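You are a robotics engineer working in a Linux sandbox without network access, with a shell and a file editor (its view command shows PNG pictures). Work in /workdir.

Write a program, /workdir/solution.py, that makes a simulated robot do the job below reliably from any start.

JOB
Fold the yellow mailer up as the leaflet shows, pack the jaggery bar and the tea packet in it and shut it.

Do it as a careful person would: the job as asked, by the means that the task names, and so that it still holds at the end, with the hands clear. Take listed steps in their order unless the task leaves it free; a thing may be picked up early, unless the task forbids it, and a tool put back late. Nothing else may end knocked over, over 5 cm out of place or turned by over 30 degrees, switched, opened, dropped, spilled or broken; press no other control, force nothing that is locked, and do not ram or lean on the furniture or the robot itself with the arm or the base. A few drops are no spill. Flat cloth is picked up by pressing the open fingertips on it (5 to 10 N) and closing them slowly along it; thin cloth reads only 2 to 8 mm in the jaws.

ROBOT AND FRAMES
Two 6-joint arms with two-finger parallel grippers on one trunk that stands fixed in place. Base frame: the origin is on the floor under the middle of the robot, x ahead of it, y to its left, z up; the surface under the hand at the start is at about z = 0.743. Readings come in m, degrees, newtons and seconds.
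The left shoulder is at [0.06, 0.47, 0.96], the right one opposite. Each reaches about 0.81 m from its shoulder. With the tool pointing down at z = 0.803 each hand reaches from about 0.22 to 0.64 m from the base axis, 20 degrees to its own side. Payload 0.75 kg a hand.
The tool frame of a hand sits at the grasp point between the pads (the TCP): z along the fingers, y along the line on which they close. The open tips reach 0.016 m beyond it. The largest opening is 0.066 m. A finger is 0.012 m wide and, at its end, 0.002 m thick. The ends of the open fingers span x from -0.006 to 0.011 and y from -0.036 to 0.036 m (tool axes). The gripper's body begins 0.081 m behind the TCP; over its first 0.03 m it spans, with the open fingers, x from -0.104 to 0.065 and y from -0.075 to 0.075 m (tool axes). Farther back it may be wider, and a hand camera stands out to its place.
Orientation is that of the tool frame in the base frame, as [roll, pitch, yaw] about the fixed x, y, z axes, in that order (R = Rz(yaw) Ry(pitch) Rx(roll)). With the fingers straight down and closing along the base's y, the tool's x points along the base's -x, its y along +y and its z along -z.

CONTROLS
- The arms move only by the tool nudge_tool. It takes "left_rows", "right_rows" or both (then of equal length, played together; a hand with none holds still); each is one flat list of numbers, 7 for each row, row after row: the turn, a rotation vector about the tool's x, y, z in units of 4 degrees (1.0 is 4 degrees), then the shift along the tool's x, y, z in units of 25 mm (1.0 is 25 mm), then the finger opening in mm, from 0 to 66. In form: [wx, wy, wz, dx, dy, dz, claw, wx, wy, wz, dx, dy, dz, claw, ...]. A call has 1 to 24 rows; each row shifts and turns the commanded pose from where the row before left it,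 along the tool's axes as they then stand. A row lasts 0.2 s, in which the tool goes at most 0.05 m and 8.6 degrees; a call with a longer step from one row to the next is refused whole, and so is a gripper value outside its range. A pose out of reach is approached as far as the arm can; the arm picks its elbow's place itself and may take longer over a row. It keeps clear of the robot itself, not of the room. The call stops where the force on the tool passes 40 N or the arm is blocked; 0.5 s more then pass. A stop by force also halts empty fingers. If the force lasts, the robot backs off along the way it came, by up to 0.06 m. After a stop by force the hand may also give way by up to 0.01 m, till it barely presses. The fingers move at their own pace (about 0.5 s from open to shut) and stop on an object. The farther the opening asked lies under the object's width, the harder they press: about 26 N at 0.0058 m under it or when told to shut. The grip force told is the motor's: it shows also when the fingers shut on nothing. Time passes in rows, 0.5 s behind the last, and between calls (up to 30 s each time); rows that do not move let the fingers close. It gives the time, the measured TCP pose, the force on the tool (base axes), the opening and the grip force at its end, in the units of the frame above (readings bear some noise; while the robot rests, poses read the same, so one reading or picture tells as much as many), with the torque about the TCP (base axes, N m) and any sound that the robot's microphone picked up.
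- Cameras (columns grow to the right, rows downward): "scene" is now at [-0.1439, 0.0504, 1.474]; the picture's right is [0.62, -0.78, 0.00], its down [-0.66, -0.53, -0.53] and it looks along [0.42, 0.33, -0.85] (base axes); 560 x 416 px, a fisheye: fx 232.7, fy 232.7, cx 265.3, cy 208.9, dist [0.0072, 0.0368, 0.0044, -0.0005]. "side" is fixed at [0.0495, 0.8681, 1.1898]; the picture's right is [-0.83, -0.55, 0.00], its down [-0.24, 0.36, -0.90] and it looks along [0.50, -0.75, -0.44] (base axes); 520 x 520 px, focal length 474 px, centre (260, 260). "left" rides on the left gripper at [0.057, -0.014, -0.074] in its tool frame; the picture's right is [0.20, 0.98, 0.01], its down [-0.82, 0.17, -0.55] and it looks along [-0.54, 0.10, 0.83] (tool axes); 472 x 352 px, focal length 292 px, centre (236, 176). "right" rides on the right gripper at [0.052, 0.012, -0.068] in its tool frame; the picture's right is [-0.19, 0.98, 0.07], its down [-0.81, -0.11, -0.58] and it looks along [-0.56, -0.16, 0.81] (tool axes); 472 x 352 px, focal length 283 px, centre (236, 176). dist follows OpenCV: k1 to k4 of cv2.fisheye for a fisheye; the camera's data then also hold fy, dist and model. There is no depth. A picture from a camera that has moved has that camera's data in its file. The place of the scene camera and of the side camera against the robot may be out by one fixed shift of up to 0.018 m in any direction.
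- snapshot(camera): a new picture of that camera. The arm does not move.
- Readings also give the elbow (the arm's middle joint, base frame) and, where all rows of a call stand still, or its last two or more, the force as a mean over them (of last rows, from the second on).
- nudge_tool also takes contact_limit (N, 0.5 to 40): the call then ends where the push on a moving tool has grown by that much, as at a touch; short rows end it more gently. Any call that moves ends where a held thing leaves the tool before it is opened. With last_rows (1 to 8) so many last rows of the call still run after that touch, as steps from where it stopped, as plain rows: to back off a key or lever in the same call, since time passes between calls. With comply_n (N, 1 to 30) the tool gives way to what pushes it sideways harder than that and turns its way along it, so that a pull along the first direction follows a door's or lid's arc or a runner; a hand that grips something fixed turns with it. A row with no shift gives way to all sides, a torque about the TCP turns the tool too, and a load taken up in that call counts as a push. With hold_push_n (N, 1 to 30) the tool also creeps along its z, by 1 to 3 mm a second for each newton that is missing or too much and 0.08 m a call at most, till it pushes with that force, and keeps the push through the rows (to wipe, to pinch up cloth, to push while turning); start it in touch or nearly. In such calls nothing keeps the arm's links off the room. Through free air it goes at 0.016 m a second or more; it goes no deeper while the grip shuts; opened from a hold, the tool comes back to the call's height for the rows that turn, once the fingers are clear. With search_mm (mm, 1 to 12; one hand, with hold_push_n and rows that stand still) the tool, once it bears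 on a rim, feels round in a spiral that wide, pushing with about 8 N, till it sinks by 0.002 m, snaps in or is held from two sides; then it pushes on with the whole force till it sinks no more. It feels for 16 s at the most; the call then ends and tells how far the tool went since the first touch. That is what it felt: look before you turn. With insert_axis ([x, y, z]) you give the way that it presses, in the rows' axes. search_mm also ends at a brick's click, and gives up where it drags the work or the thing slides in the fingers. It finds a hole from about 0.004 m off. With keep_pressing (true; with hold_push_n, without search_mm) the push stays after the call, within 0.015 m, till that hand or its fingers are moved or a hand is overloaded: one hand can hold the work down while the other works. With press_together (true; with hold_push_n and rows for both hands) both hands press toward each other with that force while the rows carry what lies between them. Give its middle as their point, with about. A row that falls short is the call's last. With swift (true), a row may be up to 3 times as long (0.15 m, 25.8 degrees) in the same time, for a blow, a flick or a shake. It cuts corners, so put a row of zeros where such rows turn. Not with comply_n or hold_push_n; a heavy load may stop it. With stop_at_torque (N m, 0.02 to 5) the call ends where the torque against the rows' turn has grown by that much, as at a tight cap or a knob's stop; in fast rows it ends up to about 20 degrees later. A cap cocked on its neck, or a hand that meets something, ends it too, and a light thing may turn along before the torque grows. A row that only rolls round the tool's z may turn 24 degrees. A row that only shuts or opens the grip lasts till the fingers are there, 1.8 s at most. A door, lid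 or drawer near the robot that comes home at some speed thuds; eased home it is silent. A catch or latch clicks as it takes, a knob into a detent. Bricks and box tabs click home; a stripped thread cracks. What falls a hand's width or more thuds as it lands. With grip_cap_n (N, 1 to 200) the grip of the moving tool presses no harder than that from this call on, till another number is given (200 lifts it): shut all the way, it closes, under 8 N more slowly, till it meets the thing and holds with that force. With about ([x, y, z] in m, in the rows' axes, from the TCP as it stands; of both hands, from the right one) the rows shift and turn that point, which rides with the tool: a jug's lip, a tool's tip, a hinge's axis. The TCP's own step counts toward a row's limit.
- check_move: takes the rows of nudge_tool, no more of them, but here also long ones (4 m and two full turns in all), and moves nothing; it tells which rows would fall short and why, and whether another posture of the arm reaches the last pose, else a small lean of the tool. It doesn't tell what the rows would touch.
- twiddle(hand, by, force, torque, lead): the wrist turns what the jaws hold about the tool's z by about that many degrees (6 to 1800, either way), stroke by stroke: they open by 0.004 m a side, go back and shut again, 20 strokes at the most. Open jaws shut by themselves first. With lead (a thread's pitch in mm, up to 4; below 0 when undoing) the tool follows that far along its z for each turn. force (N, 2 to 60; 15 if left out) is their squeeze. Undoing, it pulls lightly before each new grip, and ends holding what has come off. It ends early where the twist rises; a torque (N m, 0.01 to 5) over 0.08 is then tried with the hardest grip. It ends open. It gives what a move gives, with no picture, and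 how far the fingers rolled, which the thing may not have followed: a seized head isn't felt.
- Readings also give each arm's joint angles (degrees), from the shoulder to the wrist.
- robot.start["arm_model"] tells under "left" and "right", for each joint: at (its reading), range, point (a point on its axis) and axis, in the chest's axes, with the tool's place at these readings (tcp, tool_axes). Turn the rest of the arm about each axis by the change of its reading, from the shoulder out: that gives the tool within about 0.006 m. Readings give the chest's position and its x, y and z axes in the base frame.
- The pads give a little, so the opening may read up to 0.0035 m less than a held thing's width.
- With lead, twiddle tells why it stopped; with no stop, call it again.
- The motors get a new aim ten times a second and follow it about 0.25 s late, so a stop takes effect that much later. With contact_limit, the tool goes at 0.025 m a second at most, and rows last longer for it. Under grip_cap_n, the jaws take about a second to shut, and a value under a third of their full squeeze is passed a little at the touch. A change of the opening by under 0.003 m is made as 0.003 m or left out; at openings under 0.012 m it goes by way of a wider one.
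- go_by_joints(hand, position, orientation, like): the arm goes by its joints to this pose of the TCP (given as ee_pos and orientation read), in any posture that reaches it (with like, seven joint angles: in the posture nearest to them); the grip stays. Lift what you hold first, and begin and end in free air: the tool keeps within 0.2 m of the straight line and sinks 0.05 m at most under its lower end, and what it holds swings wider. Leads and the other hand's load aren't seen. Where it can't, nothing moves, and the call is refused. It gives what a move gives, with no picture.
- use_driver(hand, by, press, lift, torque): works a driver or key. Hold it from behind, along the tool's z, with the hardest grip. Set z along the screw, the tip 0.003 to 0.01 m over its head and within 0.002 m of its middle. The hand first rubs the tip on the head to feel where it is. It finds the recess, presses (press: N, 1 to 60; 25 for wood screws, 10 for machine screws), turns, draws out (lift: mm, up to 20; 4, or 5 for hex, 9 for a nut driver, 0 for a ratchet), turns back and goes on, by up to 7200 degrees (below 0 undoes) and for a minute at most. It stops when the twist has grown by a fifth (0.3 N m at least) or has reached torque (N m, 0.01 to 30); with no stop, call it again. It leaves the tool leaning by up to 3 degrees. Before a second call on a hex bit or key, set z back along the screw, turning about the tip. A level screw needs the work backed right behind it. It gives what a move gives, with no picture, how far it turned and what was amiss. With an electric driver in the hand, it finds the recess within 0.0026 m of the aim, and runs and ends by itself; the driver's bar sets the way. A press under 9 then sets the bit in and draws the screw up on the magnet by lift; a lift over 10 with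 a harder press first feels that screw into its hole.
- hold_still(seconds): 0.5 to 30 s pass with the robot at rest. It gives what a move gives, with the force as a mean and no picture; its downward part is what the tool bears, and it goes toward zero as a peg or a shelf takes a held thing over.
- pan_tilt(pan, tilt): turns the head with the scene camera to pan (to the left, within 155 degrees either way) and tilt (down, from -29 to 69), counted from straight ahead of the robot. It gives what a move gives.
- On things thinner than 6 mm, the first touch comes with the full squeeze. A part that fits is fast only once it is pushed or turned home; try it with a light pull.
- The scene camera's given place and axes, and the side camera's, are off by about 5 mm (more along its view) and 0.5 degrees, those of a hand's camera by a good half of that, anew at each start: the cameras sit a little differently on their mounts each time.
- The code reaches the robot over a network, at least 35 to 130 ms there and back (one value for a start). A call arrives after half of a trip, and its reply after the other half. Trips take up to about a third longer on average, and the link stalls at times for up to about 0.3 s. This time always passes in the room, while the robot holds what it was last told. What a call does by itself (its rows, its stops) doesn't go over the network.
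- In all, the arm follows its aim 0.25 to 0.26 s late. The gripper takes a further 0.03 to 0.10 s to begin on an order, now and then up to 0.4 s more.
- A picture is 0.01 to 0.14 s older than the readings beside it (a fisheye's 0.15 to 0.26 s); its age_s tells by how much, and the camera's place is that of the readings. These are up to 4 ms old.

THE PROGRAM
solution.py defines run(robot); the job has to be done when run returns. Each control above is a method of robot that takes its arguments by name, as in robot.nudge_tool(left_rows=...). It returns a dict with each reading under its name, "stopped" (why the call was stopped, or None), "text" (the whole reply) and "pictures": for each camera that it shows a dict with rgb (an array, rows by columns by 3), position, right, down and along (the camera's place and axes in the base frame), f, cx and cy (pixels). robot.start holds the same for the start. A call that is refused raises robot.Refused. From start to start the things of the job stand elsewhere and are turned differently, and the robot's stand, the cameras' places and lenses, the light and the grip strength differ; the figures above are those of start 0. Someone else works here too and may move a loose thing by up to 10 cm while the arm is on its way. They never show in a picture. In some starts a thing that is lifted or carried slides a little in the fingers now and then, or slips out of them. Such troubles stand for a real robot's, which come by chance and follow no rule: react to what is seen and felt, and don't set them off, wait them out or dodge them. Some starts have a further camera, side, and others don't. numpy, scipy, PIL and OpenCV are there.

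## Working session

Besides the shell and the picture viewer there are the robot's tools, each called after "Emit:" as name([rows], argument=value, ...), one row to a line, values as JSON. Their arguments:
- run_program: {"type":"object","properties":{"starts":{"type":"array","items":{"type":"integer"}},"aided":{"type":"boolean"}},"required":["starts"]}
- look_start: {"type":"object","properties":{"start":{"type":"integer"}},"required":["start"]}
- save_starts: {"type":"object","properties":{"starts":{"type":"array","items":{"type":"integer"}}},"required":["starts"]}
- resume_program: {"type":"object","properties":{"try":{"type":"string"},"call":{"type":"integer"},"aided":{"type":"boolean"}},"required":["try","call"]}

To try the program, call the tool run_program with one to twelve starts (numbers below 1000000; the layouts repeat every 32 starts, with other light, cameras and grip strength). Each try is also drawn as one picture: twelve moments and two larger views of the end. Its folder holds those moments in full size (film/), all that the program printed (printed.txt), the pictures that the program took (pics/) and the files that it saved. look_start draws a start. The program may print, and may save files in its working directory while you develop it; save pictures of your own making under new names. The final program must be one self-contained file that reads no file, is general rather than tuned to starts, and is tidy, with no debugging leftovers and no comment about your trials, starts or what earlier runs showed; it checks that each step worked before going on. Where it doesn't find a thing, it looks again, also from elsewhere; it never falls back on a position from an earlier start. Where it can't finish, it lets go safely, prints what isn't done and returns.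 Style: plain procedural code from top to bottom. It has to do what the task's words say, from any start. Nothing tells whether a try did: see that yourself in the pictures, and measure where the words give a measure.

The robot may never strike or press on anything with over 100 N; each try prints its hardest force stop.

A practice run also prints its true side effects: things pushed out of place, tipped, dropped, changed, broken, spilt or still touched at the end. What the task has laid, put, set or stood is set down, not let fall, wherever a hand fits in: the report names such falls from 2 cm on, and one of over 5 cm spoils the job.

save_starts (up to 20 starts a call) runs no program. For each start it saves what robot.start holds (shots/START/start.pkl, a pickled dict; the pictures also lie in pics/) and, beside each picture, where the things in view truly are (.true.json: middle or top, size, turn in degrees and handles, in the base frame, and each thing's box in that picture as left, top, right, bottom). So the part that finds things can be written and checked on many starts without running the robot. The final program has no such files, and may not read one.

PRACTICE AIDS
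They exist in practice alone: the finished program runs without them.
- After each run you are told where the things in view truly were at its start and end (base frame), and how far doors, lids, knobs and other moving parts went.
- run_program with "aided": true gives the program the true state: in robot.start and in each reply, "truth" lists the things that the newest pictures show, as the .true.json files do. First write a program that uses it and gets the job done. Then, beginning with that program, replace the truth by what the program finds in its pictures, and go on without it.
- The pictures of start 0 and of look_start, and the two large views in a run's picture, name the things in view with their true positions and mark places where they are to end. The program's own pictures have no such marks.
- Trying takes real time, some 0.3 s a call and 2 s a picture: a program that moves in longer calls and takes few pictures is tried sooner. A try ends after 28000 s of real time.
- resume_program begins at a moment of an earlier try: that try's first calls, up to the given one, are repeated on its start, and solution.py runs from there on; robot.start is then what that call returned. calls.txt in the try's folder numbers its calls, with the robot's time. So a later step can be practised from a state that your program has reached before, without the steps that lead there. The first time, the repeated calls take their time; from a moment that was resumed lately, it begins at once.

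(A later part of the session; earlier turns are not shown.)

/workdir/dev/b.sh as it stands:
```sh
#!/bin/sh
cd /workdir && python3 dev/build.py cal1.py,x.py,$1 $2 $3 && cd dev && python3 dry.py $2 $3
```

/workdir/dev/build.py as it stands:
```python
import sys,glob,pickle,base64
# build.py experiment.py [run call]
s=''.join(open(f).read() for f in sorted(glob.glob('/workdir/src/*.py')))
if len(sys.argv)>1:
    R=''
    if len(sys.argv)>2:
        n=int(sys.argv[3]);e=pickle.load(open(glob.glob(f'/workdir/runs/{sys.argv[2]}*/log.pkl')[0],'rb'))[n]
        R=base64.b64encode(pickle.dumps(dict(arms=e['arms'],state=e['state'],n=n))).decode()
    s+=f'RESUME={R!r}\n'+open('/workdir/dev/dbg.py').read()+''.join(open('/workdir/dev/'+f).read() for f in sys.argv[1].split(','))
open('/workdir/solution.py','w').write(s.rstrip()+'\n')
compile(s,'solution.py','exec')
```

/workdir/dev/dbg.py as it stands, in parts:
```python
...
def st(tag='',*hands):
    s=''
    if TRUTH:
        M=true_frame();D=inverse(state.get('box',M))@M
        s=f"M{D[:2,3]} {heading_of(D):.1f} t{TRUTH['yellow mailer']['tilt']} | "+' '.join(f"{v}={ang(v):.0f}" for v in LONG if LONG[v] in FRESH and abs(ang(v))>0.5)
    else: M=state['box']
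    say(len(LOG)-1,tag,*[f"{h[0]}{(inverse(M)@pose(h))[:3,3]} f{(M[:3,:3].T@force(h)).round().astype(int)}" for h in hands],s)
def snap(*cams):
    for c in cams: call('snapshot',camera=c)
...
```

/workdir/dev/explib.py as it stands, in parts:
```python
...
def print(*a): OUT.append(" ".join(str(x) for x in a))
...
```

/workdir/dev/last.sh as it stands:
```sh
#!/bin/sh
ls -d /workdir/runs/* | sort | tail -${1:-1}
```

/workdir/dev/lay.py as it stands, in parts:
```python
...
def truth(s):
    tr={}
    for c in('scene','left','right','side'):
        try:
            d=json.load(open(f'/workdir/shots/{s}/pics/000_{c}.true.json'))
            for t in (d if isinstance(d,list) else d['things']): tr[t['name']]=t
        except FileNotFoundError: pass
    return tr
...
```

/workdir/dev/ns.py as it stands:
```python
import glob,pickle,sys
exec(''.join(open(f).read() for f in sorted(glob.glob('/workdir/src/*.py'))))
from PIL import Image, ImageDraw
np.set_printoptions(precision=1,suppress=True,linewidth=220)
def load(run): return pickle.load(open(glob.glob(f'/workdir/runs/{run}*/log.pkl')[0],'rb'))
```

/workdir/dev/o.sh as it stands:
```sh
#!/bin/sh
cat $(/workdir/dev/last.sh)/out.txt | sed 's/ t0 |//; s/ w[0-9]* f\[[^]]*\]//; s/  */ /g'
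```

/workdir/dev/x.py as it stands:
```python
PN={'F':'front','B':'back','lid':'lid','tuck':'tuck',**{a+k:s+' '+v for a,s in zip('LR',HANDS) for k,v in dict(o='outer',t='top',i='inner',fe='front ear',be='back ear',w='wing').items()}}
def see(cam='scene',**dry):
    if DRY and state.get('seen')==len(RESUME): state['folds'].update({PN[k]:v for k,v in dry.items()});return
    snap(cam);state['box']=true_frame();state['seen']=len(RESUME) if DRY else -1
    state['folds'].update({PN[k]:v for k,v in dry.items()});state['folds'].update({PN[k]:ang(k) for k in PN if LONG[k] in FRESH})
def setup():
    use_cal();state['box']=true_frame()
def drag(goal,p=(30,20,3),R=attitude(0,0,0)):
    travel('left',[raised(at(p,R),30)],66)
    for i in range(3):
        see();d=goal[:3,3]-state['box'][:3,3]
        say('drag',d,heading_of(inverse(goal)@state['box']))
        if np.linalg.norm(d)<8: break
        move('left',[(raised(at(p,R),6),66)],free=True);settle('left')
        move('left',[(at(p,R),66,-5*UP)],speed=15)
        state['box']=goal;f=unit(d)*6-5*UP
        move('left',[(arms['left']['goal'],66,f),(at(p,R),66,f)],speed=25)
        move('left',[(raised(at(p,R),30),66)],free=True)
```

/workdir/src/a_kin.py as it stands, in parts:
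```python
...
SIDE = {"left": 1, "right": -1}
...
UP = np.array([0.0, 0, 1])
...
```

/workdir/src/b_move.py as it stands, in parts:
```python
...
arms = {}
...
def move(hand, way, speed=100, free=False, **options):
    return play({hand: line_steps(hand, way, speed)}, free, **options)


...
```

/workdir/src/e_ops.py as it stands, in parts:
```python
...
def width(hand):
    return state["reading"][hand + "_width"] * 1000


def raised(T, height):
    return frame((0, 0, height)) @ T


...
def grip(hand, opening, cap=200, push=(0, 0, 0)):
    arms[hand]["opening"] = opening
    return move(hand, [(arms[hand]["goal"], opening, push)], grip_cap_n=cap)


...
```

```bash
cd /workdir; dev/o.sh | sed 's/ Rfe.*//; s/ Rbe.*//'
```

```text
121 front M[0. 0.] 0.0 lid=1 Lbe=-14
127 held r[-60.5 -40.7 38.5] f[-6 -3 3] M[0. 0.] 0.0 t1 | F=88 B=82 Ro=1
129 carried M[0. 0.] -0.0 t2 | F=87 B=82 Ro=1
132 ear 100 l[-55.9 87.8 41.3] f[-2 2 2] M[ 1.8 -1.6] -0.8 t2 | F=86 B=82 Ro=1 Lfe=104 Lbe=-14
133 ear 140 l[-51. 63.7 40.5] f[-3 2 2] M[ 0. -0.2] -0.0 t2 | F=86 B=82 Ro=1 Lfe=141 Lbe=-14
135 ear shut w6.3 l[-58.4 61.8 42.2] f[ 2 -1 2] M[ 0.6 -0.8] -0.6 t2 | F=86 B=82 Lfe=172 Lbe=-14
137 fe M[0. 0.] -0.0 t2 | F=86 B=82 Lfe=92 Lbe=-14
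141 ear 100 l[52.3 76.5 24.6] f[-2 2 2] M[-2. 1.] 0.7 t2 | F=87 B=84 Lfe=92 Lbe=110
142 ear 140 l[53.2 59.3 44.7] f[-3 1 1] M[-1.2 0.2] 0.2 t2 | F=86 B=80 Lfe=92 Lbe=136
144 ear shut w6.6 l[58.6 57.6 46.6] f[ 0 0 -2] M[-0.2 -0. ] 0.2 t2 | F=86 B=89 Lfe=92 Lbe=172
146 be M[0. 0.] 0.0 t2 | F=86 B=84 Lfe=92 Lbe=91
149 under l[ 10.9 226.6 5. ] f[ 4 6 -4] M[-4.9 -6.7] 0.1 t10 | F=80 B=83 Lo=1 Lfe=92 Lbe=91
150 lowered l[ 11.8 226.5 5.4] f[ 4 10 -2] r[-59.4 -40.6 36.5] f[ -6 -15 7] M[-3.1 -6. ] 0.6 F=90 B=83 Lo=2 Lt=2 Li=2 Lfe=92 Lbe=91
152 roll 3 w0 l[ 5.1 186.1 79.3] f[ 4 2 -3] M[-2. -3.6] 0.2 F=89 B=83 Lo=33 Lt=10 Li=9 Lfe=92 Lbe=91
154 roll 6 w0 l[ 1.4 91.3 122.1] f[-1 1 -2] M[-2. -3.4] 0.1 F=89 B=83 Lo=87 Lt=8 Li=7 Lfe=92 Lbe=91
156 roll 8 w35 l[ 0.7 72.7 97.2] f[-4 3 2] M[-2. -3.6] 0.1 F=89 B=83 Lo=90 Lt=38 Li=14 Lfe=92 Lbe=91
158 roll 10 w66 l[ 0.7 79.5 69.2] f[-3 3 2] M[-2. -3.6] 0.1 F=89 B=83 Lo=86 Lt=85 Li=13 Lfe=92 Lbe=91
160 roll 12 w60 l[ 1.1 83.4 46.1] f[ 1 -2 3] M[-2. -3.4] 0.1 F=89 B=84 Lo=87 Lt=83 Li=46 Lfe=92 Lbe=89
162 roll 14 w36 l[ 2.5 87. 28.5] f[ 1 -3 3] M[-2.2 -2.4] 0.4 F=88 B=84 Lo=89 Lt=91 Li=68 Lfe=90 Lbe=90
164 roll 16 w19 l[ 4.4 85.4 25.4] f[-6 -3 18] M[-1.8 -2.4] -0.1 F=88 B=84 Lo=89 Lt=83 Li=84 Lfe=89 Lbe=89
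165 pinched w8.4 l[ 4.4 90.2 24.6] f[ 0 -1 9] M[-1. -3.] -0.4 F=88 B=84 Lo=90 Lt=71 Li=109 Lfe=90 Lbe=90
167 rolled M[0. 0.] 0.0 F=89 B=84 Lo=50 Li=58
```

```bash
cd /workdir; cat > dev/e3.py <<'EOF'
def main():
    T=arms['left']['goal']
    def rep(t): snap('side');st(f'{t} w{width("left"):.1f}','left')
    for p in (12,24):
        move('left',[(T,0,-p*UP)]);rep(f'press {p}')
    grip('left',0,14,-20*UP);rep('cap14')
    for d in (4,8):
        move('left',[(raised(T,-d),0,-20*UP)]);rep(f'down {d}')
    move('left',[(raised(T,-5),0)])
    grip('left',16);rep('open')
    grip('left',25);rep('open')
EOF
dev/b.sh e3.py 044 165 | tail -1
```

```text
dry time 7
```

Emit:
resume_program(try="044_start1", call=165, aided=true)

```text
start 1: the program ran to its end; ended at 303 s after 15 calls; force stops 0; side effects: tea mailer front is still touched; picture: runs/045_start1/film.png
truly, at the start (base frame, m): yellow mailer middle [0.332, -0.007, 0.744], turned -81.0 degrees; jaggery bar middle [0.347, -0.326, 0.756], turned -119.0 degrees; yellow mailer inside top [0.336, -0.007, 0.745], turned -81.0 degrees; tea packet middle [0.431, -0.342, 0.757], turned 80.0 degrees; yellow mailer back wall middle [0.423, 0.007, 0.744], turned to -0.0 degrees (shut 90.0, open 0.0); parcel tray middle [0.389, -0.334, 0.749], turned -100.0 degrees; yellow mailer left outer wall middle [0.313, 0.117, 0.744], turned to -0.0 degrees (shut 90.0, open 0.0); yellow mailer left back ear middle [0.404, 0.121, 0.744], turned to 0.0 degrees (shut 90.0, open 0.0); yellow mailer right inner wall middle [0.362, -0.202, 0.744], turned to 0.0 degrees (shut 90.0, open 0.0); yellow mailer front wall middle [0.242, -0.021, 0.744], turned to 0.0 degrees (shut 90.0, open 0.0); yellow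 mailer left wall top middle [0.308, 0.153, 0.744], turned to 0.0 degrees (shut 90.0, open 0.0); yellow mailer right wall top middle [0.357, -0.167, 0.744], turned to 0.0 degrees (shut 90.0, open 0.0); yellow mailer left front ear middle [0.226, 0.094, 0.744], turned to -0.0 degrees (shut 90.0, open 0.0); yellow mailer lid middle [0.512, 0.02, 0.744], turned to -0.0 degrees (shut 90.0, open 0.0); yellow mailer right back ear middle [0.439, -0.109, 0.744], turned to 0.0 degrees (shut 90.0, open 0.0); yellow mailer right outer wall middle [0.351, -0.132, 0.744], turned to -0.0 degrees (shut 90.0, open 0.0)
truly, at the end (base frame, m): yellow mailer middle [0.397, 0.168, 0.745], turned -90.0 degrees; jaggery bar middle [0.347, -0.326, 0.756], turned -119.0 degrees; yellow mailer inside top [0.401, 0.168, 0.746], turned -90.0 degrees; tea packet middle [0.431, -0.342, 0.757], turned 80.0 degrees; yellow mailer left inner wall middle [0.398, 0.254, 0.78], turned to 99.6 degrees (shut 90.0, open 0.0); yellow mailer front wall middle [0.338, 0.168, 0.777], turned to 89.0 degrees (shut 90.0, open 0.0); yellow mailer right front ear middle [0.338, 0.051, 0.775], turned to 0.7 degrees (shut 90.0, open 0.0); yellow mailer right outer wall middle [0.397, 0.042, 0.744], turned to 0.6 degrees (shut 90.0, open 0.0); yellow mailer back wall middle [0.458, 0.167, 0.777], turned to 87.7 degrees (shut 90.0, open 0.0); yellow mailer left lid wing middle [0.458, 0.272, 0.869], turned to 10.7 degrees (shut 90.0, open 0.0); yellow mailer right wall top middle [0.397, 0.006, 0.744], turned to -0.2 degrees (shut 90.0, open 0.0); yellow mailer right back ear middle [0.465, 0.052, 0.774], turned to -17.3 degrees (shut 90.0, open 0.0); yellow mailer lid middle [0.462, 0.166, 0.867], turned to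 -0.2 degrees (shut 90.0, open 0.0); yellow mailer right lid wing middle [0.461, 0.06, 0.867], turned to 0.0 degrees (shut 90.0, open 0.0); yellow mailer right inner wall middle [0.396, -0.029, 0.744], turned to 0.2 degrees (shut 90.0, open 0.0); yellow mailer tuck flap middle [0.465, 0.165, 0.953], turned to 0.1 degrees (shut 90.0, open 0.0)
truly, parts that move: yellow mailer back wall turns from 90 (shut) to 0 (open) degrees: -0 at the start, -0 to 89.2 on the way, 87.7 at the end; yellow mailer left outer wall turns from 90 (shut) to 0 (open) degrees: -0 at the start, -0 to 90.4 on the way, 89.6 at the end; yellow mailer left back ear turns from 90 (shut) to 0 (open) degrees: 0 at the start, -14.5 to 172 on the way, 89.5 at the end; yellow mailer right inner wall turns from 90 (shut) to 0 (open) degrees: 0 at the start, 0 to 0.2 on the way, 0.2 at the end; yellow mailer front wall turns from 90 (shut) to 0 (open) degrees: 0 at the start, 0 to 90 on the way, 89 at the end; yellow mailer left wall top turns from 90 (shut) to 0 (open) degrees: 0 at the start, -0.1 to 90.9 on the way, 79.7 at the end; yellow mailer right wall top turns from 90 (shut) to 0 (open) degrees: 0 at the start, -0.2 to 0 on the way, -0.2 at the end; yellow mailer left front ear turns from 90 (shut) to 0 (open) degrees: -0 at the start, -0 to 172 on the way, 89.5 at the end
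```

```bash
cd /workdir; dev/o.sh | sed 's/ Lfe.*//; s/ Rbe.*//'
```

```text
167 press 12 w8.4 l[ 4.3 90.2 24.5] f[ 6 -5 18] M[-1. -3.] -0.4 F=88 B=84 Lo=90 Lt=71 Li=109
169 press 24 w8.4 l[ 4.3 90.4 24.1] f[ 8 -7 19] M[-1.2 -3. ] -0.2 F=88 B=84 Lo=90 Lt=73 Li=108
171 cap14 w8.7 l[ 3.3 90. 20.2] f[ 5 -7 14] M[-3. -1.6] 0.2 F=88 B=84 Lo=90 Lt=78 Li=102
173 down 4 w9.0 l[ 3. 90.5 17.2] f[ 3 -6 15] M[-3. -1.6] 0.2 F=88 B=84 Lo=90 Lt=79 Li=101
 HEARD 174 heard: click, click
175 down 8 w9.3 l[ 2.4 90.3 11.9] f[ 2 -7 16] M[-3. -1.6] 0.2 F=88 B=84 Lo=90 Lt=80 Li=100
178 open w15.6 l[ 5. 88. 17.4] f[-1 0 -3] M[-3.8 -0.4] 0.4 t1 | F=89 B=88 Lo=90 Lt=80 Li=100 Ro=1
180 open w24.6 l[ 5.8 87.8 16.7] f[1 0 1] M[-3.8 -0.4] 0.4 t1 | F=89 B=88 Lo=90 Lt=80 Li=100 Ro=1
```

```bash
cd /workdir
cat dev/lay.py; cd dev; python3 - <<'EOF'
from lay import *
for s in range(32):
    t=truth(s)
    print(s,*[f"{k.split()[-1][:6]}({v['centre'][0]*1000:.0f},{v['centre'][1]*1000:.0f},{v.get('yaw',0):.0f})" for k,v in t.items() if k in('parcel tray','yellow mailer') or not any(w in k for w in('mailer','jag','tea p'))],end=' | ' if s%2==0 else '\n')
print({k:v.get('size') for k,v in t.items() if 'mailer' not in k})
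EOF
```

```text
from ns import *
import json
def truth(s):
    tr={}
    for c in('scene','left','right','side'):
        try:
            d=json.load(open(f'/workdir/shots/{s}/pics/000_{c}.true.json'))
            for t in (d if isinstance(d,list) else d['things']): tr[t['name']]=t
        except FileNotFoundError: pass
    return tr
if __name__=='__main__':
  P=rim_points(np.eye(4),{})[0][::4]
  for s in range(32):
    tr=truth(s);m=tr['yellow mailer'];n=tr.get('napkin');a,b=[np.array(tr[k]['centre']) for k in('tea packet','jaggery bar')];t=tr.get('parcel tray',dict(centre=(a+b)/2,size=[.127,.191],yaw=90+np.degrees(np.arctan2(*(a-b)[1::-1]))))
    T=flat_frame(t['centre'][0]*1000,t['centre'][1]*1000,t['yaw']);hs=np.array(t['size'][:2])*500
    o=[]
    for x,h in((340,0),(400,0),(400,-15),(400,20)):
        for y in range(400,-10,-10):
            Q=apply(inverse(T)@flat_frame(x,y,h),P)[:,:2]
            if np.linalg.norm(np.maximum(np.abs(Q)-hs,0),axis=1).min()<15: break
        o.append(y+10)
    print(s,(np.array(m['centre'][:2])*1000).astype(int),int(m['yaw']+90),'tray',T[:2,3].astype(int),int(t['yaw']),o,n and (np.array(n['centre'][:2])*1000).astype(int))
0 mailer(395,279,-81) | 1 mailer(332,-7,-81) tray(389,-334,-100)
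2 mailer(277,146,-73) tray(366,-238,-175) napkin(510,-440,0) | 3 mailer(333,62,-95) tray(355,-272,71)
4 mailer(384,119,-57) tray(405,-219,-77) | 5 mailer(358,86,-58)
6 mailer(334,124,-73) tray(411,-199,-59) | 7 mailer(369,219,-48) tray(310,-227,-12)
8 mailer(330,269,-104) tray(422,-81,128) | 9 mailer(402,292,-96)
10 mailer(293,203,-103) tray(344,-155,-11) | 11 mailer(337,105,-109)
12 mailer(370,143,-87) tray(440,-239,-95) | 13 mailer(283,37,-95) tray(335,-323,30) napkin(472,-560,0)
14 mailer(312,184,-99) tray(367,-233,-28) | 15 mailer(371,241,-92) tray(454,-250,135)
16 mailer(286,27,-62) tray(350,-348,-24) | 17 mailer(356,93,-79) tray(403,-309,168)
18 mailer(366,247,-89) | 19 mailer(310,192,-58)
20 mailer(344,24,-95) tray(395,-356,179) | 21 mailer(335,229,-90)
22 mailer(326,49,-82) | 23 mailer(321,220,-70)
24 mailer(450,142,-43) tray(439,-218,144) | 25 mailer(357,295,-82)
26 mailer(382,149,-75) | 27 mailer(336,82,-88) tray(507,-273,-77)
28 mailer(326,162,-36) | 29 mailer(282,-10,-48)
30 mailer(314,167,-109) tray(423,-187,20) | 31 mailer(294,151,-104) tray(353,-197,-151)
{'jaggery bar': [0.096, 0.048, 0.02], 'tea packet': [0.104, 0.051, 0.019], 'parcel tray': [0.128, 0.187, 0.013]}
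```

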